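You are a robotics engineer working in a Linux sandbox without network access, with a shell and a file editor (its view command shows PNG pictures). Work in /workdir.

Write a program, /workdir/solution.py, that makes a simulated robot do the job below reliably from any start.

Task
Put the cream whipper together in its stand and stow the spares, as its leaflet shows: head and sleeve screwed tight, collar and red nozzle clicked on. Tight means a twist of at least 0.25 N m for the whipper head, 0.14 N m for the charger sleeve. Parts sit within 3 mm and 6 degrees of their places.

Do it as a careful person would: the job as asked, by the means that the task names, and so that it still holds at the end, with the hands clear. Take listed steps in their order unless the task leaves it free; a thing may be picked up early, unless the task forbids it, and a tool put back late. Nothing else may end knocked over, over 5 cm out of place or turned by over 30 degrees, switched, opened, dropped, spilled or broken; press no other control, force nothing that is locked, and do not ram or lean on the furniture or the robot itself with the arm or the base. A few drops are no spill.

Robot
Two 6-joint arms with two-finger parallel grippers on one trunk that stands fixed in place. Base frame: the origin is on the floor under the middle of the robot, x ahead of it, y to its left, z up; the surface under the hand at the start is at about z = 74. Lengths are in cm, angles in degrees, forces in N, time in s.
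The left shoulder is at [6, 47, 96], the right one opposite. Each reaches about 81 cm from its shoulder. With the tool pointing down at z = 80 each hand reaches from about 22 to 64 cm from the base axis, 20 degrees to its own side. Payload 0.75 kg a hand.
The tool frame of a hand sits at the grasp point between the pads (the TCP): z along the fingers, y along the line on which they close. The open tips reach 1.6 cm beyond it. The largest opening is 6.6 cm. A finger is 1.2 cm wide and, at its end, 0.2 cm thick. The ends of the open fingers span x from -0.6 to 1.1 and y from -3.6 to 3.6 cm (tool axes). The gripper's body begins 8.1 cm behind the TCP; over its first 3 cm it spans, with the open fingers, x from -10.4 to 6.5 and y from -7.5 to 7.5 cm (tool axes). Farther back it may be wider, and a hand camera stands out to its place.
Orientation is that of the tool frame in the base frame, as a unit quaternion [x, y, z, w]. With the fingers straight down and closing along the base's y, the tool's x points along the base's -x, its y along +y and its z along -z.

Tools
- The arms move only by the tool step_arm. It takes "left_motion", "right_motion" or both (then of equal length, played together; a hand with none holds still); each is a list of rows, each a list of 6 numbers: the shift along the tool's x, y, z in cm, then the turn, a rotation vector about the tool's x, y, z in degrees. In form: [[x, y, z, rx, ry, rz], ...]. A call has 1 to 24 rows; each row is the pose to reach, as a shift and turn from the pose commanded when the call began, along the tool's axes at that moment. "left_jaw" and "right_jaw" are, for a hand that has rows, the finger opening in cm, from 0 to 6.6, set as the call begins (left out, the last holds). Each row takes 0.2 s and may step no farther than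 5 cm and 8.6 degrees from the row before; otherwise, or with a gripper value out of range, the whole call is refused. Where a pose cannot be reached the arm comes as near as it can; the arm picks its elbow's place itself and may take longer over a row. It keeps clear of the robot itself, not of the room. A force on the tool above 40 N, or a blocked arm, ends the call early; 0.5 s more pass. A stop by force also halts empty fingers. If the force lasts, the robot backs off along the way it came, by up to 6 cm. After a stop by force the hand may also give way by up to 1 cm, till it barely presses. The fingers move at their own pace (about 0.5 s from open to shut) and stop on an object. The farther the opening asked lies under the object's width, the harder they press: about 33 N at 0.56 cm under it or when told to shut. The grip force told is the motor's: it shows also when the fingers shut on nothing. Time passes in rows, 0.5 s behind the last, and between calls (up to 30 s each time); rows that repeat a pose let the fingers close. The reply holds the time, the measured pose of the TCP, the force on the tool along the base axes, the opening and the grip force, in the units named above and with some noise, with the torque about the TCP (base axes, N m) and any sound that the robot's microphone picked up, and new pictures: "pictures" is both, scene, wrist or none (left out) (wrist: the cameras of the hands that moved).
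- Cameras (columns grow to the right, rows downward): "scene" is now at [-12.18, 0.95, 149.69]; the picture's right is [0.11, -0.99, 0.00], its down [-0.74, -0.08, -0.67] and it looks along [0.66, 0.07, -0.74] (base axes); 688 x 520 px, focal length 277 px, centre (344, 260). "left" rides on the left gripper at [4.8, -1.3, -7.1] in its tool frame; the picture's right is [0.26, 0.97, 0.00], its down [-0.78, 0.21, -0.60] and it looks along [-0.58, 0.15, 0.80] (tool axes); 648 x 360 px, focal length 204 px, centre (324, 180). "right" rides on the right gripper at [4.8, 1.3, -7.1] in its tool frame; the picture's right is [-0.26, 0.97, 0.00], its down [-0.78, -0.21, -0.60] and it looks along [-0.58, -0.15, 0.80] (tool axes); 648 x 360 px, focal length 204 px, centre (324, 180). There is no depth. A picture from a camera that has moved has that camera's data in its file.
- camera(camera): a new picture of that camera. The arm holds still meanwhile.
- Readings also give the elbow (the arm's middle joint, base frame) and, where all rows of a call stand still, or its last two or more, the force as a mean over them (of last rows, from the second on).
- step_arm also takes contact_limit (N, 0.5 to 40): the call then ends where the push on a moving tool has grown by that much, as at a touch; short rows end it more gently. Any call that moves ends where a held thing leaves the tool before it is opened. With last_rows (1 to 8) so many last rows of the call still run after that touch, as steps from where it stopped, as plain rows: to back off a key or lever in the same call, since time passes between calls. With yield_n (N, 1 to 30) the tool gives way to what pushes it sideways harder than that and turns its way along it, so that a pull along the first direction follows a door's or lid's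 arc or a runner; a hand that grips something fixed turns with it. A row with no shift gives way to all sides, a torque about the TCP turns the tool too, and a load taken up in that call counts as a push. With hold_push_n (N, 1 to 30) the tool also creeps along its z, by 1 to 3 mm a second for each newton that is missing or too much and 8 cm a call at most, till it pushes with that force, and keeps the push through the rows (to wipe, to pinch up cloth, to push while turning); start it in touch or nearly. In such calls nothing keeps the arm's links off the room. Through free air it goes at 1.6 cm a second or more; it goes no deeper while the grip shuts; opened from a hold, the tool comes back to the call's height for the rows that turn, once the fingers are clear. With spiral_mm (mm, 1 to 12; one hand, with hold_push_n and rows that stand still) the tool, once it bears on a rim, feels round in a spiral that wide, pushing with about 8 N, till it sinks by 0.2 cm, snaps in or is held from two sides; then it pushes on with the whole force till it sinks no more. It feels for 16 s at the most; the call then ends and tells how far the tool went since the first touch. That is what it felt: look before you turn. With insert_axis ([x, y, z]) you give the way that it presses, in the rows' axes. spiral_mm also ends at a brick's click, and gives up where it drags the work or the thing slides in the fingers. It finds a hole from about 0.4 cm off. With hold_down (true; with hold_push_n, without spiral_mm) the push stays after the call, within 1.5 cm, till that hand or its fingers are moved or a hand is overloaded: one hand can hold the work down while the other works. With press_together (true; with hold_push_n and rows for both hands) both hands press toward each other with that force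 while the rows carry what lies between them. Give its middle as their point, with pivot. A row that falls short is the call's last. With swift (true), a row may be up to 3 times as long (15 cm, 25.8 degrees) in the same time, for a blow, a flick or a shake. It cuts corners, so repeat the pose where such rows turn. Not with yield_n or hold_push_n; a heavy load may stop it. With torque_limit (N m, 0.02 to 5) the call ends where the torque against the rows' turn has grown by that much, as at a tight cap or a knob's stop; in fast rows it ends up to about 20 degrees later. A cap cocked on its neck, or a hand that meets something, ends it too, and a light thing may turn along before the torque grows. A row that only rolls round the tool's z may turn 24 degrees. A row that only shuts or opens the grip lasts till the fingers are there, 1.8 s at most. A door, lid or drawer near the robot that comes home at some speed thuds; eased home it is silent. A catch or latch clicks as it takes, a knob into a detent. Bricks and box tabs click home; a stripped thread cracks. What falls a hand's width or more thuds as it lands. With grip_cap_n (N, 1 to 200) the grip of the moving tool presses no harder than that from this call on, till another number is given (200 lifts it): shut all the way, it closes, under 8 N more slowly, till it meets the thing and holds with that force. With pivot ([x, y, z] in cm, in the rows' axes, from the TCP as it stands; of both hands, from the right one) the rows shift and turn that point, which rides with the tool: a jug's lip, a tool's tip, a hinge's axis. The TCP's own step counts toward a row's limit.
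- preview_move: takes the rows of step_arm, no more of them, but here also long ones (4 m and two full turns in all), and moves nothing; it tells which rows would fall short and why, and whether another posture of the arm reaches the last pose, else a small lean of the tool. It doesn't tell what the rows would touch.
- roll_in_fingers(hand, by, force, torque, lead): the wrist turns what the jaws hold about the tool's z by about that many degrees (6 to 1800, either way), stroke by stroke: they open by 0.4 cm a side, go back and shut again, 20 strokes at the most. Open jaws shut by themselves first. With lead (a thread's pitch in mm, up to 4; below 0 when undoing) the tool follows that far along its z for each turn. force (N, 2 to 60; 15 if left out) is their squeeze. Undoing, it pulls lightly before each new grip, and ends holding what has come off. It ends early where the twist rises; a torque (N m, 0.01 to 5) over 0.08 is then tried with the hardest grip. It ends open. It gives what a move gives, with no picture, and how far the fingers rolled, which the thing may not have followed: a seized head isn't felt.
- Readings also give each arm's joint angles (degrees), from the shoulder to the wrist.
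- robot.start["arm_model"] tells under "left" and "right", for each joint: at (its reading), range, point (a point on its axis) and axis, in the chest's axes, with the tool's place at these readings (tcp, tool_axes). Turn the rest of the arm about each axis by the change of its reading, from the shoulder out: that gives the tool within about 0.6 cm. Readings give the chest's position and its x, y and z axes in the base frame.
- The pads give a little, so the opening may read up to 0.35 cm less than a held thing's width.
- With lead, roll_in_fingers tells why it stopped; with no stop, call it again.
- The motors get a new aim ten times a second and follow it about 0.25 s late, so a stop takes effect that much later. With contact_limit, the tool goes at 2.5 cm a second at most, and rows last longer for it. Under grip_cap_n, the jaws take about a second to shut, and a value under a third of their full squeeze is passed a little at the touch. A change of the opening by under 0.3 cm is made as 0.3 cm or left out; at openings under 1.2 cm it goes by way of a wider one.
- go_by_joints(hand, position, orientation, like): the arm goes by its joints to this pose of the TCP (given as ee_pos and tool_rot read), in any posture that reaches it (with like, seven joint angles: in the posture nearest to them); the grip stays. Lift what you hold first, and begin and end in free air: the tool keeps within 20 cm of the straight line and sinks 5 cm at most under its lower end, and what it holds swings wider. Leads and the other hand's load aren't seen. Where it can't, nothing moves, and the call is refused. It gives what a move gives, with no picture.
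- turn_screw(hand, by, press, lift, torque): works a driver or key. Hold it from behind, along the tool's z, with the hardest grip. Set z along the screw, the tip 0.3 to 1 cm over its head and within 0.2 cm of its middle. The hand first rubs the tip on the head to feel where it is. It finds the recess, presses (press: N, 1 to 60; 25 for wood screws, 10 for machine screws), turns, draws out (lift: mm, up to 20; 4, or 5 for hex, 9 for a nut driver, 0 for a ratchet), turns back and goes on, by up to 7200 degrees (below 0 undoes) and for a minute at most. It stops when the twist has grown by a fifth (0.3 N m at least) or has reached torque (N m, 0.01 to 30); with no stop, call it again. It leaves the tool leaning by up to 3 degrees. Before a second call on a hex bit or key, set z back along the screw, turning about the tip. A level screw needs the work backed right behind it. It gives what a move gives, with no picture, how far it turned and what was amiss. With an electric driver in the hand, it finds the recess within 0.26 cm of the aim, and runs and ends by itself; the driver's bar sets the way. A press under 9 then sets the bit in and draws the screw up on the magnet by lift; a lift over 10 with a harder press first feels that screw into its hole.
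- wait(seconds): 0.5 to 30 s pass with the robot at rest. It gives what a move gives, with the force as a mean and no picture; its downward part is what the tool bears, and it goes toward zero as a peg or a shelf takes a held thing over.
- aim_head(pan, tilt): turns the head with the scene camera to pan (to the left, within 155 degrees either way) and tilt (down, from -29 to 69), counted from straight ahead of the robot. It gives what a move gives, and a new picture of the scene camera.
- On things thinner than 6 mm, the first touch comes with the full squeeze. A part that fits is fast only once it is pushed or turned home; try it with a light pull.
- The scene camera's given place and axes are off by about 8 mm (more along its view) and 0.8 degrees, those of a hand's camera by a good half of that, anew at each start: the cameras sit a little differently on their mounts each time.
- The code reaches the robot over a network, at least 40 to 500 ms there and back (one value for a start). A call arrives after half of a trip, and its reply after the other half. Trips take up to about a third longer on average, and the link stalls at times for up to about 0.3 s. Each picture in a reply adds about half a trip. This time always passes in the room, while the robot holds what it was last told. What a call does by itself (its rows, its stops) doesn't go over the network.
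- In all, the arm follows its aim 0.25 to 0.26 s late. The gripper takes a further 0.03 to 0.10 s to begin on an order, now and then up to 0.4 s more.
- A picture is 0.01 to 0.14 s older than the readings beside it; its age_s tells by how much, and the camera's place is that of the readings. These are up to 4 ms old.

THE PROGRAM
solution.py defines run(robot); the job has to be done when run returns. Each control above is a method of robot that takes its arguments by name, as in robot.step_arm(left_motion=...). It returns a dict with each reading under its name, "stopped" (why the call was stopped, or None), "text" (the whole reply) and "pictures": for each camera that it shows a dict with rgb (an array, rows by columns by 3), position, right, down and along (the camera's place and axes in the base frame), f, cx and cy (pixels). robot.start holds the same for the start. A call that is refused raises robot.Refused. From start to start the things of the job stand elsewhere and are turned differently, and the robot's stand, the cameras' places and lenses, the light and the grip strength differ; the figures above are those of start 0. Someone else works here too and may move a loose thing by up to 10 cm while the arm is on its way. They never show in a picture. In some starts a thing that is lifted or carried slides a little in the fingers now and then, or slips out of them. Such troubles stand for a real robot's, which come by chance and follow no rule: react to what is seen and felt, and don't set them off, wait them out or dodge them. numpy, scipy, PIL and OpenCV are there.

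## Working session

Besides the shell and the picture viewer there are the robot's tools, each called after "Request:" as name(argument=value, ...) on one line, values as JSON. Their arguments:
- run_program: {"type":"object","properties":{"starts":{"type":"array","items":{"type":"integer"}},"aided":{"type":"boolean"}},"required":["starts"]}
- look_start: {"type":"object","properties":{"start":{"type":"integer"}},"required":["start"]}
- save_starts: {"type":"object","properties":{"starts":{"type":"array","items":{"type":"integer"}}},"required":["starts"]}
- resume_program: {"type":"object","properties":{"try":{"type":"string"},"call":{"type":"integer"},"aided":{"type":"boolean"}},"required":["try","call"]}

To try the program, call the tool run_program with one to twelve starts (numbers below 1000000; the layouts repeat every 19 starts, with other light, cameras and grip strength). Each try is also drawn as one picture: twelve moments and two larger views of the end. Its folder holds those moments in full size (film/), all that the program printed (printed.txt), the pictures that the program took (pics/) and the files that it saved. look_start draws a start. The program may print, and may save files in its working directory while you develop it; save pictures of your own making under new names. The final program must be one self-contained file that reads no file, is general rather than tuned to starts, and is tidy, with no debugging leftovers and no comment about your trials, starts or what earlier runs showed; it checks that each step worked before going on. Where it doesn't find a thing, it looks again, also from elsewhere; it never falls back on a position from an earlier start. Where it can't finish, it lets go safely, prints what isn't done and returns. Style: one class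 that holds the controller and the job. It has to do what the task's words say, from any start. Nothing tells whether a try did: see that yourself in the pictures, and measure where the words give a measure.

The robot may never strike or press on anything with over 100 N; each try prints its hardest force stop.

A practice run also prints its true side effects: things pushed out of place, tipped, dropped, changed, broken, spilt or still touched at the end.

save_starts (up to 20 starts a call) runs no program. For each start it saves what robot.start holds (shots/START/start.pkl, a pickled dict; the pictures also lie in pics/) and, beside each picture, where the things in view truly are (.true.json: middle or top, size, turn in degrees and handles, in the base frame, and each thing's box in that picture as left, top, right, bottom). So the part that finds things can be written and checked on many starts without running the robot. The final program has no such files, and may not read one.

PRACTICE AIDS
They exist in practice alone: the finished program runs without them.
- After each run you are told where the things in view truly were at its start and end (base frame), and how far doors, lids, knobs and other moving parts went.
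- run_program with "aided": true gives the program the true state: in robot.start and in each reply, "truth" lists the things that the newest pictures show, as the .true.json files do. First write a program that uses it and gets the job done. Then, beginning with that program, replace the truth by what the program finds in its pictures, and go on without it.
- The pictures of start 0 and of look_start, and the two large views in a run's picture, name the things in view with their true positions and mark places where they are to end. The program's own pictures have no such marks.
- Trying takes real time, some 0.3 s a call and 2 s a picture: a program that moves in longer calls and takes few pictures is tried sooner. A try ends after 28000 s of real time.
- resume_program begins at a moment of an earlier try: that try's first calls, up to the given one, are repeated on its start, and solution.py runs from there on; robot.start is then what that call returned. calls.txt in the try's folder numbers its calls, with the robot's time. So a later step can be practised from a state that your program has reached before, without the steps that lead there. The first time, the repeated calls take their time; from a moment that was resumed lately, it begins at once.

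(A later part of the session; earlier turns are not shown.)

```bash
cd /workdir; sed -n 900,1300p dev/whip.py
```

```text
    def edges_in(self, view, thing, hidden_too=False, streaks=False):
        """A thing's edges in a picture: points, pixels and normals."""
        points, tangents = self.contour(thing, view.pose[0], streaks)
        shown = slice(None) if hidden_too else self.shows(view, points, [thing])
        pixels = project(view, points[shown])
        along = project(view, points[shown] + 0.01 * tangents[shown]) - pixels
        return points[shown], pixels, unit(along[:, ::-1] * [-1, 1])

    @staticmethod
    def crossings(view, pixels, normals, reach):
        """Where along each normal a picture has edges that run the right way, and how clear each is."""
        steps = np.arange(-reach, reach + 0.1, 0.75)
        du, dv = (sample(slope, pixels[:, None] + normals[:, None] * steps[:, None]) for slope in view.slopes)
        nu, nv = normals.T[..., None, None]
        across, along = np.mean((du * nu + dv * nv) ** 2, 2), np.mean((du * nv - dv * nu) ** 2, 2)
        height = np.sqrt(across)
        before, at, after = height[:, :-2], height[:, 1:-1], height[:, 2:]
        places = steps[1:-1] + 0.375 * (before - after) / np.minimum(before - 2 * at + after, -1e-9)
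        clear = across / (cv2.dilate(across, np.ones((1, 9), np.uint8)) + 6 * along + FAINT ** 2)
        is_peak = (at > before) & (at >= after)
        return np.where(is_peak, places, 0), np.where(is_peak, clear[:, 1:-1], 0)

    def fit(self, thing, views, spread, reach=3.0, play=0.5, axes=np.eye(3)):
        """Moves a thing until its edges lie on those in the pictures.  Returns the share that does.

        spread tells how far it may be off: shifts along, and turns about, the axes."""
        spread = np.concatenate([np.maximum(spread, 1e-4), np.full(2 * len(views), play)])
        moved, matched = np.zeros(len(spread)), np.zeros(1)
        for blurs in ((reach, reach, 0.7 * reach), (0.7 * reach, 0.5 * reach, 1.0, 1.0), (0.8, 0.7, 0.7, 0.7)):
            middle, slopes, places, weights = self.middle(thing), [], [], []
            for i, view in enumerate(views):
                points, pixels, normals = self.edges_in(view, thing)
                if len(points) < 4:
                    continue
                by_shift = ((project(view, points + 1e-3 * np.eye(3)[:, None]) - pixels) * normals).sum(2).T * 1e3
                slope = np.zeros((len(points), len(spread)))
                slope[:, :6] = np.hstack([by_shift @ axes, np.radians(np.cross(points - middle, by_shift)) @ axes])
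                slope[:, 6 + 2 * i:8 + 2 * i] = normals
                found = self.crossings(view, pixels + moved[6 + 2 * i:8 + 2 * i], normals, 2 * blurs[0] + 3)
                for kept, new in zip((slopes, places, weights), (slope, *found)):
                    kept.append(new)
            if not slopes:
                return 0.0
            slope, places, weights = np.vstack(slopes), np.vstack(places), np.vstack(weights)
            change = np.zeros(len(spread))
            for blur in blurs:
                odds = weights * np.exp(-0.5 * ((places - (slope @ change)[:, None]) / blur) ** 2)
                matched = odds.max(1)
                odds /= (odds.sum(1, keepdims=True) + 0.25) * (2 * blur) ** 2
                firmness = (slope.T * odds.sum(1)) @ slope + np.diag(spread ** -2.0)
                change = np.linalg.solve(firmness, slope.T @ (odds * places).sum(1) - moved / spread ** 2)
            moved += change
            thing.pose = compose((middle + axes @ change[:3], turn(axes @ change[3:6])),
                                 (thing.pose[0] - middle, thing.pose[1]))
        return matched.mean()

    # ------------------------------------------------------------ finding things
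    def score_of(self, thing, views):
        return self.match(thing, views, np.zeros((1, 3)))[0]

    def match(self, thing, views, shifts):
        """How well the run of the pictures' edges suits a thing, for each of some shifts."""
        total, count = np.zeros(len(shifts)), np.full(len(shifts), 3.0 * len(views) + 10)
        wide = norm(shifts).max() > 2.5
        for view in views:
            if wide and not self.in_sight(view, project(view, self.middle(thing) + shifts[::7])).any():
                continue
            points, _, normals = self.edges_in(view, thing, wide or view.covered, thing.kind == "collar")
            stride = 1 + len(points) // (32 if wide and not thing.shape.knobs else 70)
            (nu, nv), points = normals[::stride].T, points[::stride]
            if len(points):
                local = sum(np.float32(part @ view.pose[1]) for part in (points - view.pose[0], shifts[:, None]))
                grain = sample(view.grain, local[..., :2] * (view.f / np.maximum(local[..., 2:], 0.01))
                               + np.float32(view.centre)).reshape(len(shifts), -1)
                total += grain @ np.float32([nu ** 2 - nv ** 2, 2 * nu * nv, 0 * nu]).T.ravel()
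                count += np.sqrt(grain[:, 2::3].sum(1) * len(points))
        return total / count

    def best_of(self, thing, views, poses, shifts, toll=0.01):
        """Puts a thing at the pose and shift that suit the pictures best."""
        found = []
        for thing.pose in poses:
            scores = self.match(thing, views, shifts) - toll * norm(shifts)
            found.append((scores.max(), (thing.pose[0] + shifts[scores.argmax()], thing.pose[1])))
        score, thing.pose = max(found, key=lambda each: each[0])
        return score

    @staticmethod
    def in_sight(view, pixels):
        return sample(view.open, pixels) > 0

    def chart(self, view, ground):
        """Adds to a picture where it shows each spot of the ground, and in what tint against the bare table."""
        view.ground, sight = np.float32(project(view, ground).clip(-9, 9999)), view.pose[0] - ground
        view.shown = self.in_sight(view, view.ground) & (sight[..., 2] > 0.45 * norm(sight))
        for thing in self.things:
            if thing.kind == "leaflet":
                view.shown[view.shown.copy()] = ~self.hidden_by(thing, ground[view.shown], view.pose[0])
        view.tints = tint_of(sample(view.rgb, view.ground))
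        table = view.shown & (np.abs(ground - [42, 5, TABLE]) < [18, 40, 1]).all(-1)
        view.cast = np.median(view.tints[table if table.sum() > 0.2 * view.shown.sum() else view.shown], 0)
        view.tints -= view.cast

    def overview(self, views, brink=0.0):
        """The table from above: the tint that most pictures show, and how near an edge is in every one of them.

        The table is taken to reach beyond its edges by a brink."""
        tints, edges = [], []
        for view in views:
            edge, clear = (cv2.GaussianBlur(cv2.remap(each, view.ground, None, cv2.INTER_LINEAR), (0, 0), 2.5)
                           for each in (np.hypot(view.grain[..., 0], view.grain[..., 1]), np.float32(view.open)))
            shown = view.shown & (clear > 0.6)
            tints.append(np.where(shown[..., None], view.tints, 9))
            edges.append(np.where(shown, edge / (clear + 0.01), 9))
        count, edge = np.sum(np.less(edges, 9), 0), np.minimum(np.min(edges, 0), 0.8)
        tint = np.take_along_axis(np.sort(np.stack(tints, -1)), count[..., None, None] // 2, -1)[..., 0]
        bare = cv2.erode(np.uint8((edge < 0.25) & (norm(tint / [0.5, 0.12, 0.15]) < 1)), np.ones((7, 7), np.uint8))
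        table = cv2.morphologyEx(np.pad(bare, 50), cv2.MORPH_CLOSE, np.ones((95, 95), np.uint8))[50:-50, 50:-50]
        table = cv2.dilate(table, np.ones([int(2 * brink / CELL) + 1] * 2, np.uint8))
        return Record(views=views, tint=tint, edge=edge, trust=np.minimum(count / 3, 1) ** 2, table=table)

    @staticmethod
    def likeness(kind, overview):
        wanted = KINDS[kind].tint
        tolerance = [0.35, 0.15, 0.15] + 0.3 * norm(wanted[1:])
        return overview.trust / (1 + norm((overview.tint - wanted) / tolerance) ** 4)

    def floor_under(self, spots):
        """The height of the table, or of a plate on it."""
        floor = np.full(spots.shape[:-1], TABLE)
        for thing in self.things:
            if thing.kind in ("block", "stand"):
                over = (np.abs((spots - thing.pose[0]) @ thing.pose[1]) < thing.shape.plate)[..., :2].all(-1)
                floor = np.where(over, thing.pose[0][2] + thing.shape.plate[2], floor)
        return floor

    @staticmethod
    def resting(shape, spot, tilt, yaw):
        """The pose of a shape that rests on a spot, its middle over it."""
        rotation = about(Z, yaw) @ about(Y, tilt)
        lowest = (shape.rims[:, 0] @ rotation[2]).min()
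        return spot - rotation[:, 2] * [1, 1, 0] * shape.height / 2 - lowest * Z, rotation

    def hunches(self, kind, overview):
        """Patches of spots at which something of a kind's tint stands, the likeliest first."""
        radius = KINDS[kind].shape.pieces[0].r.max()
        edged = np.clip(overview.edge / 0.2 - 0.3 if radius > 2 else overview.edge * overview.table / 0.2 - 1, 0, 1)
        looks = cv2.blur(self.likeness(kind, overview) * edged, [int(1.6 * radius / CELL) | 1] * 2)
        likely = looks > max(0.2 * looks.max(), 0.03)
        spots, looks = GROUND[likely], looks[likely]
        spots[:, 2] = self.floor_under(spots)
        for thing in self.things:
            free = self.distance_to(thing, spots + [[0.9 * Z], [1.7 * Z]]).min(0) > 0.6 * min(radius, 1.2)
            spots, looks = spots[free], looks[free]
        patch = (spots // 10) @ [100, 1, 0]
        return [spots[patch == each] for each in sorted(set(patch), key=lambda each: -looks[patch == each].max())]

    @staticmethod
    def yaws(shape, tilt, step):
        """Yaws between which a shape's ends move by about a step."""
        return [0] if not shape.knobs and tilt % 180 == 0 else np.arange(0, 360, min(57 * step / shape.bound, 30))

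    def examine(self, kind, views, spots, step=0.8):
        """The thing of a kind that best suits the pictures at one of some spots, whichever way it rests."""
        shape, centre, choices = KINDS[kind].shape, spots.mean(0), []
        for tilt in KINDS[kind].rests:
            thing = Record(kind=kind, shape=shape, host=None)
            poses = [self.resting(shape, centre, tilt, yaw) for yaw in self.yaws(shape, tilt, step)]
            thing.score = self.best_of(thing, views, poses, spots - centre, 0)
            if thing.score > 0.15:
                self.fit(thing, views, [0.3, 0.3, 0.08, 0, 0, 10], reach=2)
                thing.score = self.score_of(thing, views) * self.roundness(thing, views)
            thing.score -= 0.06 * (tilt != KINDS[kind].rests[0])
            choices.append(thing)
        return max(choices, key=lambda thing: thing.score)

    def roundness(self, thing, views):
        """1 where most pictures show edges of all directions at a small thing, less for a mere straight edge."""
        middle, shares = self.middle(thing), []
        for view in views if thing.shape.bound < 2 else []:
            patch = middle + disc(1, 0.11) @ swing(Z, unit(middle - view.pose[0])).T * thing.shape.bound
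            grain = sample(view.grain, project(view, patch))
            if grain[:, 2].mean() > 0.7 and self.shows(view, middle[None], [thing])[0]:
                shares.append((norm(grain[:, :2]).sum() - norm(grain[:, :2].sum(0))) / grain[:, 2].sum())
        return np.clip(np.quantile(shares, 0.3) / 0.16, 0.4, 1) if shares else 1

    def find_leaflets(self, scene, views):
        """The leaflets lean back in a row behind the things, where the head's camera shows them whole."""
        for y in (10, -58):
            leaflet = Record(kind="leaflet", shape=LEAFLET, host=None)
            poses = [self.resting(LEAFLET, np.array([67, y, TABLE]), -60, yaw) for yaw in np.arange(-9, 10, 1.5)]
            if self.best_of(leaflet, [scene], poses, disc(24, 0.3) * [0.6, 1, 1], 0) > 0.25:
                self.best_of(leaflet, views, [(leaflet.pose[0], pose[1]) for pose in poses], disc(7, 0.3))
                self.fit(leaflet, views, [1, 1, 0.2, 0, 1, 2])
                self.things.append(leaflet)

    def find_plate(self, kind, overview):
        """The stand or the block: an oblong of its tint with other tints around, either way round."""
        shape, looks, found = KINDS[kind].shape, self.likeness(kind, overview), []
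        patch = GROUND[:141, :141] - GROUND[70, 70]
        for yaw in range(0, 180, 5):
            outside = (np.abs(patch @ about(Z, yaw)) - shape.plate)[..., :2].max(-1)
            inside, around = outside < 0, np.abs(outside - 1.2) < 0.8
            score = cv2.filter2D(looks, -1, inside / inside.sum() - around / around.sum())
            found.append((score.max(), yaw, GROUND.reshape(-1, 3)[score.argmax()] - 0.9 * Z))
        _, yaw, spot = max(found)
        thing = Record(kind=kind, shape=shape, host=None)
        poses = [self.resting(shape, spot, 0, yaw + way + off) for way in (0, 180) for off in range(-6, 7, 2)]
        self.best_of(thing, overview.views, poses, disc(1.8, 0.15))
        thing.score = self.fit(thing, overview.views, [0.5, 0.5, 0.5, 0, 0, 3])
        return thing

    @staticmethod
    def cover(thing, views):
        """Blots a thing's turned pieces out of the pictures, so that their edges aren't taken for another's."""
        corners = (thing.pose[0] + thing.shape.corners @ thing.pose[1].T).reshape(len(thing.shape.solids), -1, 3)
        for view, (solid, points) in product(views, zip(thing.shape.solids, corners)):
            view.covered = True
            if solid[-1] and ((points - view.pose[0]) @ view.pose[1][:, 2]).min() > 0.5:
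                outline = cv2.convexHull(project(view, points).round().astype(np.int32))
                for image in (view.open, view.grain):
                    cv2.fillConvexPoly(image, outline, 0)
                    cv2.polylines(image, [outline], True, 0, 2 if thing.shape.plate else 4)

    def find(self, kinds, views, brink=0.0):
        """Finds one more thing for each of these kinds in some pictures, the clearest first.  Returns those found."""
        for view in views:
            self.chart(view, GROUND + Z * (self.floor_under(GROUND)[..., None] - TABLE))
        for thing in self.things[1:]:
            self.cover(thing, views)
        found, wanted, tried = [], list(kinds), {}
        for share in (0.75, 0.5):
            for kind in list(wanted):
                overview = self.overview(views, brink)
                if KINDS[kind].shape.plate:
                    choices = [self.find_plate(kind, overview)]
                else:
                    patches = {(kind, *spots[0] // 10): spots for spots in self.hunches(kind, overview)}
                    tried.update({key: self.examine(kind, views, patches[key]) for key in patches.keys() - tried})
                    choices = [tried[key] for key in patches]
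                thing = max(choices, key=lambda each: each.score, default=None)
                if thing and thing.score > share * KINDS[kind].score:
                    found.append(thing)
                    wanted.remove(kind)
                    self.things.append(thing)
                    self.cover(thing, views)
                    tried = {key: each for key, each in tried.items() if norm(each.pose[0] - thing.pose[0]) > 8}
        return found

    def vantage(self, arm, thing, target, distance, taken):
        """The posture from which a hand's camera best shows a spot on a thing, from a new side."""
        eye, axes = self.mount_pose(arm, arm.errors[6:12])
        sight = axes @ unit(np.array([0, -0.3, 1]))
        distances = distance * np.array([1, 1.25, 1.6, 2.1, 2.8])[:, None]
        sights = ATTITUDES @ sight
        eyes = target - distances[..., None] * sights
        q = self.joints_for(arm, (eyes - ATTITUDES @ eye, ATTITUDES))
        cost = (2 * np.log(distances) + np.abs(angle_between(sights, -Z) - 42) / 40
                + np.abs(q - arm.q).max(-1) / 200 + np.where(self.leeway(q) > 3, 0, np.inf)
                + np.maximum(q[..., 4] - 95, 0) / 12 + np.maximum(48 - q[..., 2], 0) / 40
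                + sum(np.maximum(60 - angle_between(sights, target - view.pose[0]), 0) / 35 for view in taken))
        order = np.argsort(cost, axis=None)[:np.isfinite(cost).sum()]
        q, eyes = q.reshape(-1, 6)[order], eyes.reshape(-1, 3)[order]
        for first in range(0, len(order), 60):
            batch = slice(first, first + 60)
            free = self.clearance(arm, q[batch], WIDE) > 2
            for other in self.things:
                if other is not thing:
                    free &= ~self.hidden_by(other, target + unit(eyes[batch] - target), eyes[batch])
            if free.any():
                return q[batch][free.argmax()]
        raise RuntimeError(f"the {arm.name} camera can't get a clear view")

    def glance(self, arm):
        return self.prepare(self.look(arm))

    def close_ups(self, arm, thing, target, count=2, distance=None, taken=(), above=0):
        """Some more pictures of a spot on a thing, each from another side, with the hand above a height all around."""
        views, distance, unknown = list(taken), distance or 10.5 + 1.3 * min(thing.shape.bound, 5), self.unknown
        if above:
            self.unknown = unknown + [Record(shape=shape_of(extra=[(50, 0, 0, above, 35, 70, 0)]), pose=TABLETOP)]
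        try:
            for _ in range(count):
                self.travel(arm, self.vantage(arm, thing, target, distance, views))
                if arm.jaw < WIDE:
                    self.set_jaw(arm, WIDE, rows=3)
                views.append(self.glance(arm))
                self.doubtful += [part for part in self.loose() if part is not thing
                                  and norm(part.pose[0] - views[-1].pose[0]) < 33 and self.is_gone(part, views[-1])]
        finally:
            self.unknown = unknown
        return views

    def take_stock(self):
        """Calibrates the arms and finds all things, keeping high above them meanwhile."""
        self.things, self.unknown = self.things[:1], [Record(shape=UNSEEN, pose=TABLETOP)]
        self.call("aim_head", pan=-3, tilt=50)
        views = self.survey()
        self.calibrate(views)
        self.park(self.arms[1])
        self.find_leaflets(self.glance(None), [self.prepare(view) for view in views])
        plates = self.find(["block", "stand"], views)
        drop = np.mean([thing.pose[0][2] - TABLE for thing in plates] or [0])
        for arm in self.arms:
            arm.errors[14] -= drop
            arm.cast = np.median([view.cast for view in views if view.arm is arm], 0)
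        for each in views + self.things[1:]:
            each.pose = each.pose[0] - drop * Z, each.pose[1]
        self.find([name for name, kind in KINDS.items() if not kind.shape.plate for _ in range(kind.count)], views)
        self.map_table(views)
        for kind in ("stand", "flask"):
            self.confirm(kind, views)
            if self.is_missing(kind):
                self.search(kind)
        self.unknown = [Record(shape=OFF_MAP, pose=TABLETOP)]
        for kind in GRIPS:
            self.confirm(kind, views)

    def map_table(self, views):
        """Notes the spots that lie well inside the table's edges, and clear of the robot."""
        depth = cv2.distanceTransform(self.overview(views).table, cv2.DIST_L2, 3)[::10, ::5] * CELL
        spots = GROUND[::10, ::5] * [1, 1, 0] + TABLE * Z
        self.inland = spots[(depth > 4.5) & (spots[..., 0] > 28)]
        if not len(self.inland):
            raise RuntimeError("the pictures don't show the table")

    def confirm(self, kind, views):
        """Looks closely at things of a kind that the survey showed poorly, and notes where a missing one may be."""
        faint = [part for part in self.loose() if part.kind == kind and part.score < 0.7 * KINDS[kind].score]
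        for part in faint:
            if not self.is_there(part) and len(faint) < KINDS[kind].count + 2:
                faint += self.find([kind], views)
        for spots in self.hunches(kind, self.overview(views))[:1] if self.is_missing(kind) else []:
            self.last_seen.setdefault(kind, spots.mean(0))

    def is_missing(self, kind):
        return sum(thing.kind == kind for thing in self.things) < KINDS[kind].count

    def is_there(self, part):
        """Whether a close look shows a loose part where it was.  If not, it is forgotten."""
        try:
            return bool(self.inspect(self.nearest_arm(part.pose[0]), part))
        except RuntimeError:
            self.forget(part, self.middle(part))
            return False

    def keep_track(self):
        """Looks for loose parts that are missing, or that a picture has missed.  Tells whether any was gone."""
        for part in self.loose():
            if any(part is each for each in self.doubtful):
                self.is_there(part)
        self.doubtful = []
        missing = [kind for kind in GRIPS if self.is_missing(kind) and kind not in self.lost]
        for kind in missing:
            try:
                self.search(kind)
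            except LookupError:
                self.lost.append(kind)
        return bool(missing)

    def loose(self):
        return [thing for thing in self.things if thing.kind in GRIPS and not thing.host]

    def nearest_arm(self, place):
        return min(self.arms, key=lambda arm: norm(arm.shoulder - place))

    def forget(self, thing, place):
        """Drops a thing from those that are known, and notes where to look for it first."""
        self.things = [each for each in self.things if each is not thing]
        self.last_seen[thing.kind] = np.array([*place[:2], TABLE])

    def search(self, kind, height=0):
        """Looks for a thing from several sides: where it was seen last, then ever farther off."""
        spots = [spot for spot in np.array(list(product((47, 31, 63), range(43, -33, -15), [TABLE])))
                 if all(self.distance_to(thing, spot + 2 * Z) > 0 for thing in self.things if thing.kind == "leaflet")]
        leads = []
        while spots:
            spot = self.last_seen.get(kind, spots[0])
            if len(leads) < 6 and all(norm(spot - lead) > 3 for lead in leads):
                leads.append(spot)
            else:
                spot = spots.pop(norm(spots - leads[0]).argmin())
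            with suppress(RuntimeError):
                views = self.close_ups(self.nearest_arm(spot), None, spot + 2 * Z, 4, 22,
                                       above=max(height, KINDS[kind].shape.height))
                for thing in self.find([kind], views, brink=2.4):
                    if kind not in GRIPS or self.is_there(thing):
                        return thing
        raise LookupError(f"the {kind} is nowhere to be seen")

    def riders(self, host):
        """All that is mounted on a thing, from the bottom up."""
        return [each for thing in self.things if thing.host is host for each in (thing, *self.riders(thing))]

    def shift(self, thing, pose):
        """Notes a new pose for a thing, and with it for all that it bears."""
        for rider in self.riders(thing):
            rider.pose = compose(pose, compose(inverse(thing.pose), rider.pose))
        thing.pose = pose

    def refit(self, thing, views, reach):
```

```bash
cd /workdir; sed -n 1300,1600p dev/whip.py
```

```text
    def refit(self, thing, views, reach):
        """Corrects a thing's pose by some pictures.  Tells whether they show it."""
        before = thing.pose
        yaws = [yaw for yaw in self.yaws(thing.shape, round(angle_between(thing.pose[1][:, 2], Z), -1), 0.4)
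                if min(yaw, 360 - yaw) * thing.shape.bound < 80 * reach]
        score = self.best_of(thing, views, [(before[0], about(Z, yaw) @ before[1]) for yaw in yaws], disc(reach, 0.08))
        self.fit(thing, views, [0.2, 0.2, 0.1, 0, 0, 5 * (len(yaws) > 1)])
        shown = max(score, self.score_of(thing, views)) > 0.45 * KINDS[thing.kind].score
        thing.pose, after = before, thing.pose
        if shown:
            self.shift(thing, after)
        return shown

    @staticmethod
    def is_off_colour(part, views):
        """Whether what is taken for the pin or a nozzle, whose outlines other things share, has the wrong hue."""
        kinds = ["pin", "red nozzle", "white nozzle", "blue nozzle"]
        spots = compose(part.pose, upright(disc(0.4, 0.1) + 1.3 * Z))[0]
        tint = np.median([tint_of(sample(view.rgb, project(view, spots))) - view.arm.cast for view in views], (0, 1))
        return part.kind in kinds and part.kind != min(kinds, key=lambda kind: norm((tint - KINDS[kind].tint)[1:]))

    def is_gone(self, thing, view):
        """Whether a picture should show a good part of a thing, and doesn't."""
        shown = len(self.edges_in(view, thing)[0])
        return shown > 30 and self.match(thing, [view], disc(0.4, 0.06)).max() < 0.35 * KINDS[thing.kind].score

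    def mouth_signs(self, sleeve, views):
        """How well each picture of an end of the sleeve suits it: the mouth is unevenly lit, the other end evenly."""
        signs = []
        for view, (height, way) in product(views, ((0, -1), (sleeve.shape.height, 1))):
            face = sleeve.pose[0] + (disc(1, 0.15) + height * Z) @ sleeve.pose[1].T
            facing = angle_between(view.pose[0] - face[0], way * sleeve.pose[1][:, 2]) < 68
            if facing and self.shows(view, face, [sleeve]).all():
                signs.append(way * np.log(0.12 / np.log(sample(view.rgb, project(view, face)).mean(1) + 1).std()))
        return signs

    def inspect(self, arm, part):
        """Measures how a loose part lies, from close by.  Returns the pictures."""
        views = self.close_ups(arm, part, self.middle(part), above=2 * (self.middle(part)[2] - TABLE))
        spots = self.middle(part) + disc(1.2, 0.1)
        spots[:, 2] = self.floor_under(self.middle(part))
        self.forget(part, self.middle(part))
        found = self.examine(part.kind, views, spots, 0.3)
        if found.score < 0.75 * KINDS[part.kind].score:
            views = self.close_ups(arm, part, self.middle(found), taken=views, above=part.shape.height)
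            found = self.examine(part.kind, views, spots, 0.3)
        faint = found.score < 0.5 * KINDS[part.kind].score
        if faint or self.is_gone(found, views[-1]) or self.is_off_colour(found, views):
            raise RuntimeError(f"the {part.kind} isn't where it was")
        part.pose = found.pose
        self.things.append(part)
        if part.kind == "sleeve":
            while abs(sum(self.mouth_signs(part, views))) < 0.8 and len(views) < 5:
                views = self.close_ups(arm, part, self.middle(part), 1, taken=views)
            if sum(self.mouth_signs(part, views)) < 0:
                part.pose = compose(part.pose, (part.shape.height * Z, DOWN))
        return views

    def inspect_seat(self, arm, step):
        """Measures where the host of a step stands, from close by.  Returns the pictures."""
        host, stand = self.named(step.host), self.named("stand")
        self.shift(host, (np.r_[host.pose[0][:2], LEVELS[host.kind]], host.pose[1]))
        views = self.close_ups(arm, host, self.seat(step)[0] + step.rim * Z, above=STAND.height)
        if self.refit(host, views, 1.5) and not self.is_gone(host, views[-1]):
            return views
        things, pile = self.things, [*self.riders(stand), stand]
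        for thing in pile:
            self.forget(thing, thing.pose[0])
        try:
            moved = self.search("stand", max(thing.pose[0][2] + thing.shape.height for thing in pile) - TABLE)
        finally:
            self.things = things
        self.shift(stand, moved.pose)
        raise RuntimeError(f"the {step.host} wasn't where it had been")

    def named(self, kind):
        return next(thing for thing in self.things if thing.kind == kind)

    def seat(self, step):
        return upright(compose(self.named(step.host).pose, upright(step.seat))[0])

    # ------------------------------------------------------------ choosing grips
    @staticmethod
    def grip_at(tilt, height, depth, aside=0.0):
        """A part's pose in the tool frame, pinched at a height of its own, so far along the fingers."""
        rotation = about(Y, tilt) @ DOWN
        return np.array([PAD[0], aside, depth]) - height * rotation[..., 2], rotation

    @staticmethod
    def tilt_of(grip):
        return turn_of(grip[1] @ DOWN)[1]

    def grips_for(self, part):
        """All grips on a part, and how much each counts against a plan."""
        pinches = GRIPS[part.kind].pinches
        grips = [np.concatenate(each) for each in zip(*(self.grip_at(TILTS, *pinch) for pinch in pinches))]
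        return grips, np.concatenate([np.abs(TILTS - 15) / 160 + 0.8 * (k > 0) for k in range(len(pinches))])

    @staticmethod
    def holding(pose, grip, spin=0.0, rise=0.0):
        """The tool's pose that holds a part at a pose, spun about the part's axis and raised."""
        place, rotation = compose((pose[0] + np.multiply.outer(rise, Z), pose[1] @ about(Z, spin)), inverse(grip))
        return place, np.broadcast_to(rotation, place.shape + (3,)).copy()

    def stances(self, arm, part, pose, grips, rises, opening=None):
        """How awkward it is to have a part at a pose and above it, by grip and spin: infinite where it can't be."""
        tools = self.holding(pose, (grips[0][..., None, None, :], grips[1][..., None, None, :, :]),
                             SPINS[:, None], np.array(rises, float))
        q, (_, roll, dip) = self.joints_for(arm, tools), np.moveaxis(tools[1][..., 0, 2, :], -1, 0)
        leeway = np.where(np.ptp(q, axis=-2).max(-1) < 50, self.leeway(q).min(-1), -1)
        gap = np.where((leeway > 0) & (np.abs(roll) < 0.6) & (dip < 0.1), 9.0, 0)
        checks = [(k, opening or GRIPS[part.kind].open) for k in range(len(rises))]
        if rises is ON_TABLE and not part.shape.knobs:
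            checks.append((0, 0))  # Nothing else may stand between the fingers.
        for k, jaw in checks:
            fits = gap > 0.12
            if fits.any():
                gap[fits] = np.minimum(gap[fits], self.clearance(arm, q[fits][:, k], jaw, part))
        return (np.where(gap > 0.12, 0.6 / np.maximum(gap, 0.12), np.inf) + 6 / (4 + np.maximum(leeway, 0))
                + 2 * np.abs(roll) + np.maximum(62 - q[..., 0, 2], 0) / 15)

    def options(self, part, pose, rises=ON_TABLE, wanted=True):
        """The stances of both arms in all grips on a part, or in the wanted ones."""
        grips, tolls = self.grips_for(part)
        costs = np.full((2, len(tolls), len(SPINS)), np.inf)
        for arm, cost, chosen in zip(self.arms, costs, np.broadcast_to(wanted, costs.shape[:2])):
            cost[chosen] = self.stances(arm, part, pose, (grips[0][chosen], grips[1][chosen]), rises)
        return costs + tolls[:, None]

    def free_spots(self, part):
        """Spots on the table with room around them, first those that both arms reach well."""
        room = np.min([self.distance_to(thing, self.inland + 0.9 * Z) - thing.shape.height / 4
                       for thing in self.things if thing is not part], 0)
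        room = np.minimum(room, 6) - 0.15 * norm(self.inland - [33, 0, TABLE])
        for _ in range(10):
            spot = self.inland[room.argmax()]
            room[norm(self.inland - spot) < 7] = -99
            yield spot

    def stopovers(self, part, spot):
        """Poses in which a part could be set down on a spot, and whether it would stand shakily."""
        for tilt in KINDS[part.kind].rests:
            for yaw in range(0, 360, 30) if tilt % 180 else [0]:
                pose = self.resting(part.shape, spot, tilt, yaw)
                corners = pose[0] + part.shape.corners @ pose[1].T
                if all(self.distance_to(thing, corners).min() > 1 for thing in self.things if thing is not part):
                    yield pose, not tilt and part.shape.height > 5 * part.shape.pieces[0].r[1]

    def plan(self, part, step):
        """The easiest way to get a part to a step's seat, or without a step just out of the way."""
        spins = self.options(part, part.pose)
        taking = spins.min(2)
        giving = self.options(part, self.seat(step), step.rises).min(2) if step else np.full(taking.shape, np.inf)
        ways = [(taking + giving, None)]
        for tried, spot in enumerate(self.free_spots(part)):
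            if np.isinf(taking).all() or min(costs.min() for costs, _ in ways) < max(6, 2 * tried + 4):
                break
            for pose, shaky in self.stopovers(part, spot):
                stop = self.options(part, pose, wanted=np.isfinite(np.minimum(taking, giving))).min(2) + shaky
                ways.append((taking + stop + min((stop + giving).min(), 20) + 0.5, pose))
        costs, stopover = min(ways, key=lambda way: way[0].min())
        side, k = np.unravel_index(costs.argmin(), costs.shape)
        return Record(part=part, cost=costs.min(), arm=self.arms[side], stopover=stopover,
                      grip=[each[k] for each in self.grips_for(part)[0]], spin=SPINS[spins[side, k].argmin()])

    def hindrance(self, part):
        """The loose part that stands in the way of taking another."""
        things, costs = self.things, []
        for other in self.loose():
            if other is not part and norm(other.pose[0] - part.pose[0]) < 12:
                self.things = [thing for thing in things if thing is not other]
                costs.append((min(self.options(part, part.pose).min(), 20 + norm(other.pose[0] - part.pose[0])), other))
        self.things = things
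        if not costs:
            raise RuntimeError(f"no hand gets at the {part.kind}")
        return min(costs, key=lambda each: each[0])[1]

    # ------------------------------------------------------------ taking and leaving
    @staticmethod
    def headroom(part, tool):
        """How far the tool has to rise from a pose for the fingertips to pass over a part."""
        top = part.pose[0][2] + max(part.shape.pieces[0].z * part.pose[1][2, 2])
        return max(top + 1.3 - (tool[0] + tool[1] @ PAD)[2], 3)

    def pick(self, way):
        """Takes a loose part, after a last look from right above it."""
        arm, part, grip, spin = way.arm, way.part, way.grip, way.spin
        arm.point, rise = PAD, self.headroom(part, self.holding(part.pose, grip, spin)) + 0.5
        self.set_jaw(arm, GRIPS[part.kind].open)
        self.travel(arm, self.joints_for(arm, self.holding(part.pose, grip, spin, rise)))
        view = self.glance(arm)
        if self.is_gone(part, view) or not self.refit(part, [*way.views, view], 0.3):
            raise RuntimeError(f"the {part.kind} has moved")
        self.settle(arm, self.holding(part.pose, grip, spin, 3.2), 0.15, 2)
        goal = self.holding(part.pose, grip, spin)
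        if not self.slide(arm, goal) or norm(self.tool(arm)[0] - goal[0]) > 0.9:
            raise RuntimeError(f"the fingers don't get around the {part.kind}")
        self.settle(arm, goal, 0.07, 3)
        self.shut(arm, part, grip, GRIPS[part.kind].width)
        self.thud = False
        self.lift(arm, 3.5)

    def shut(self, arm, part, grip, width):
        """Shuts the fingers on a part, which they square up and centre between them."""
        self.set_jaw(arm, 0, GRIPS[part.kind].force, 6)
        if not -0.45 < arm.opening - width < 0.03:
            raise RuntimeError(f"the fingers didn't get the {part.kind}")
        place, rotation = compose(inverse(self.tool(arm)), part.pose)
        height = (PAD - place) @ rotation[:, 2]
        pinched = (place + rotation[:, 2] * height) * [1, 0, 1] + grip[0] * Y
        rotation = swing(rotation[:, 2], rotation[:, 2] * [1, 0, 1]) @ rotation
        arm.held, arm.grip, arm.width = part, (pinched - rotation[:, 2] * height, rotation), width

    def lift(self, arm, rise):
        place, rotation = self.tool(arm)
        self.slide(arm, (place + rise * Z, rotation))

    def carried(self, arm):
        """The pose of the part in a hand."""
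        arm.held.pose = compose(self.tool(arm), arm.grip)
        return arm.held.pose

    def has_slid(self, arm, view):
        """Whether a held part has slid between the pads, by a picture and, if that says so, by one more from higher up.

        Its new place is noted."""
        part, tool, ticks = arm.held, self.tool(arm), disc(2.4, 0.08)[:, [0, 2, 1]]
        shifts, pose = ticks @ tool[1].T, self.carried(arm)
        swings = [compose(tool, compose((PAD, about(Y, tilt)), (arm.grip[0] - PAD, arm.grip[1])))
                  for tilt in range(-48, 49, 6)]
        views = [view]
        while True:
            kept = [self.best_of(part, [each], [pose], shifts[norm(shifts) < 0.3]) for each in views]
            shifted = self.best_of(part, views, [pose], shifts), part.pose
            swung = self.best_of(part, views, swings, shifts) - 0.14, part.pose
            part.pose = found = max(shifted, swung, key=lambda each: each[0])[1]
            slid = all(self.score_of(part, [each]) > 1.1 * score + 0.05 for each, score in zip(views, kept))
            if not slid or len(views) > 1:
                break
            self.lift(arm, 2.5)
            # The camera rides with the part, so only the background has changed.
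            views.append(self.glance(arm))
            views[1].pose = view.pose
        if slid:
            arm.grip = compose(inverse(tool), found)
        self.carried(arm)
        return slid

    def lower(self, arm, pose, spin, rise, force, speed=0.25):
        """Moves a held part down toward a pose with a push.  Returns by how much its foot then misses the pose."""
        self.slide(arm, self.holding(pose, arm.grip, spin, rise), speed, downward(force))
        return self.carried(arm)[0] - pose[0]

    def relax(self, arm):
        self.follow(arm, np.tile(arm.q, (2, 1)), np.zeros(6))

    def release(self, arm):
        """Takes the push off and opens the fingers a little."""
        self.relax(arm)
        arm.held = None
        self.set_jaw(arm, max(arm.width, arm.opening) + ROOM, rows=3)

    def leave(self, arm, part):
        self.release(arm)
        self.lift(arm, self.headroom(part, self.tool(arm)))

    def hover(self, arm, pose, rises):
        """Carries a held part to above a pose.  Returns the spin that suits the arm, and a picture from there."""
        for _ in range(3):
            costs = self.stances(arm, arm.held, pose, arm.grip, rises)
            if np.isinf(costs.min()):
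                costs = self.stances(arm, arm.held, pose, arm.grip, np.maximum(rises, 0.8), arm.opening + 0.4)
            if np.isinf(costs.min()):
                raise RuntimeError(f"the {arm.held.kind} can't be placed in this grip")
            spin = SPINS[costs.argmin()]
            self.travel(arm, self.joints_for(arm, self.holding(pose, arm.grip, spin, rises[-1])))
            view = self.glance(arm)
            if not self.has_slid(arm, view):
                break
        arm.point = arm.grip[0]
        return spin, view

    def set_down(self, arm, pose):
        """Puts a held part on the table."""
        part = arm.held
        spin = self.hover(arm, pose, ON_TABLE)[0]
        self.settle(arm, self.holding(pose, arm.grip, spin, 1), 0.15, 2)
        miss = self.lower(arm, pose, spin, -0.05, 1.5)
        part.pose = pose[0] + miss * [1, 1, 0], part.pose[1] if part.shape.knobs else pose[1]
        self.leave(arm, part)

    # ------------------------------------------------------------ joining
    def sink(self, arm, step, aim, spin, rise):
        """Lowers a held part bit by bit until it bears on something or is in.  Returns how far it is off its aim."""
        snaps, lowest = self.snaps, step.caught - 0.4
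        for level in np.linspace(rise, lowest, 2 + int((rise - lowest) / 1.3))[1:]:
            miss = self.lower(arm, aim, spin, level, 3)
            if miss[2] > level + 0.6:
                break
        if step.click and miss[2] < (step.caught if step.clear > step.rim else step.rim + 0.3):
            for force in range(8, 30, 4):
```

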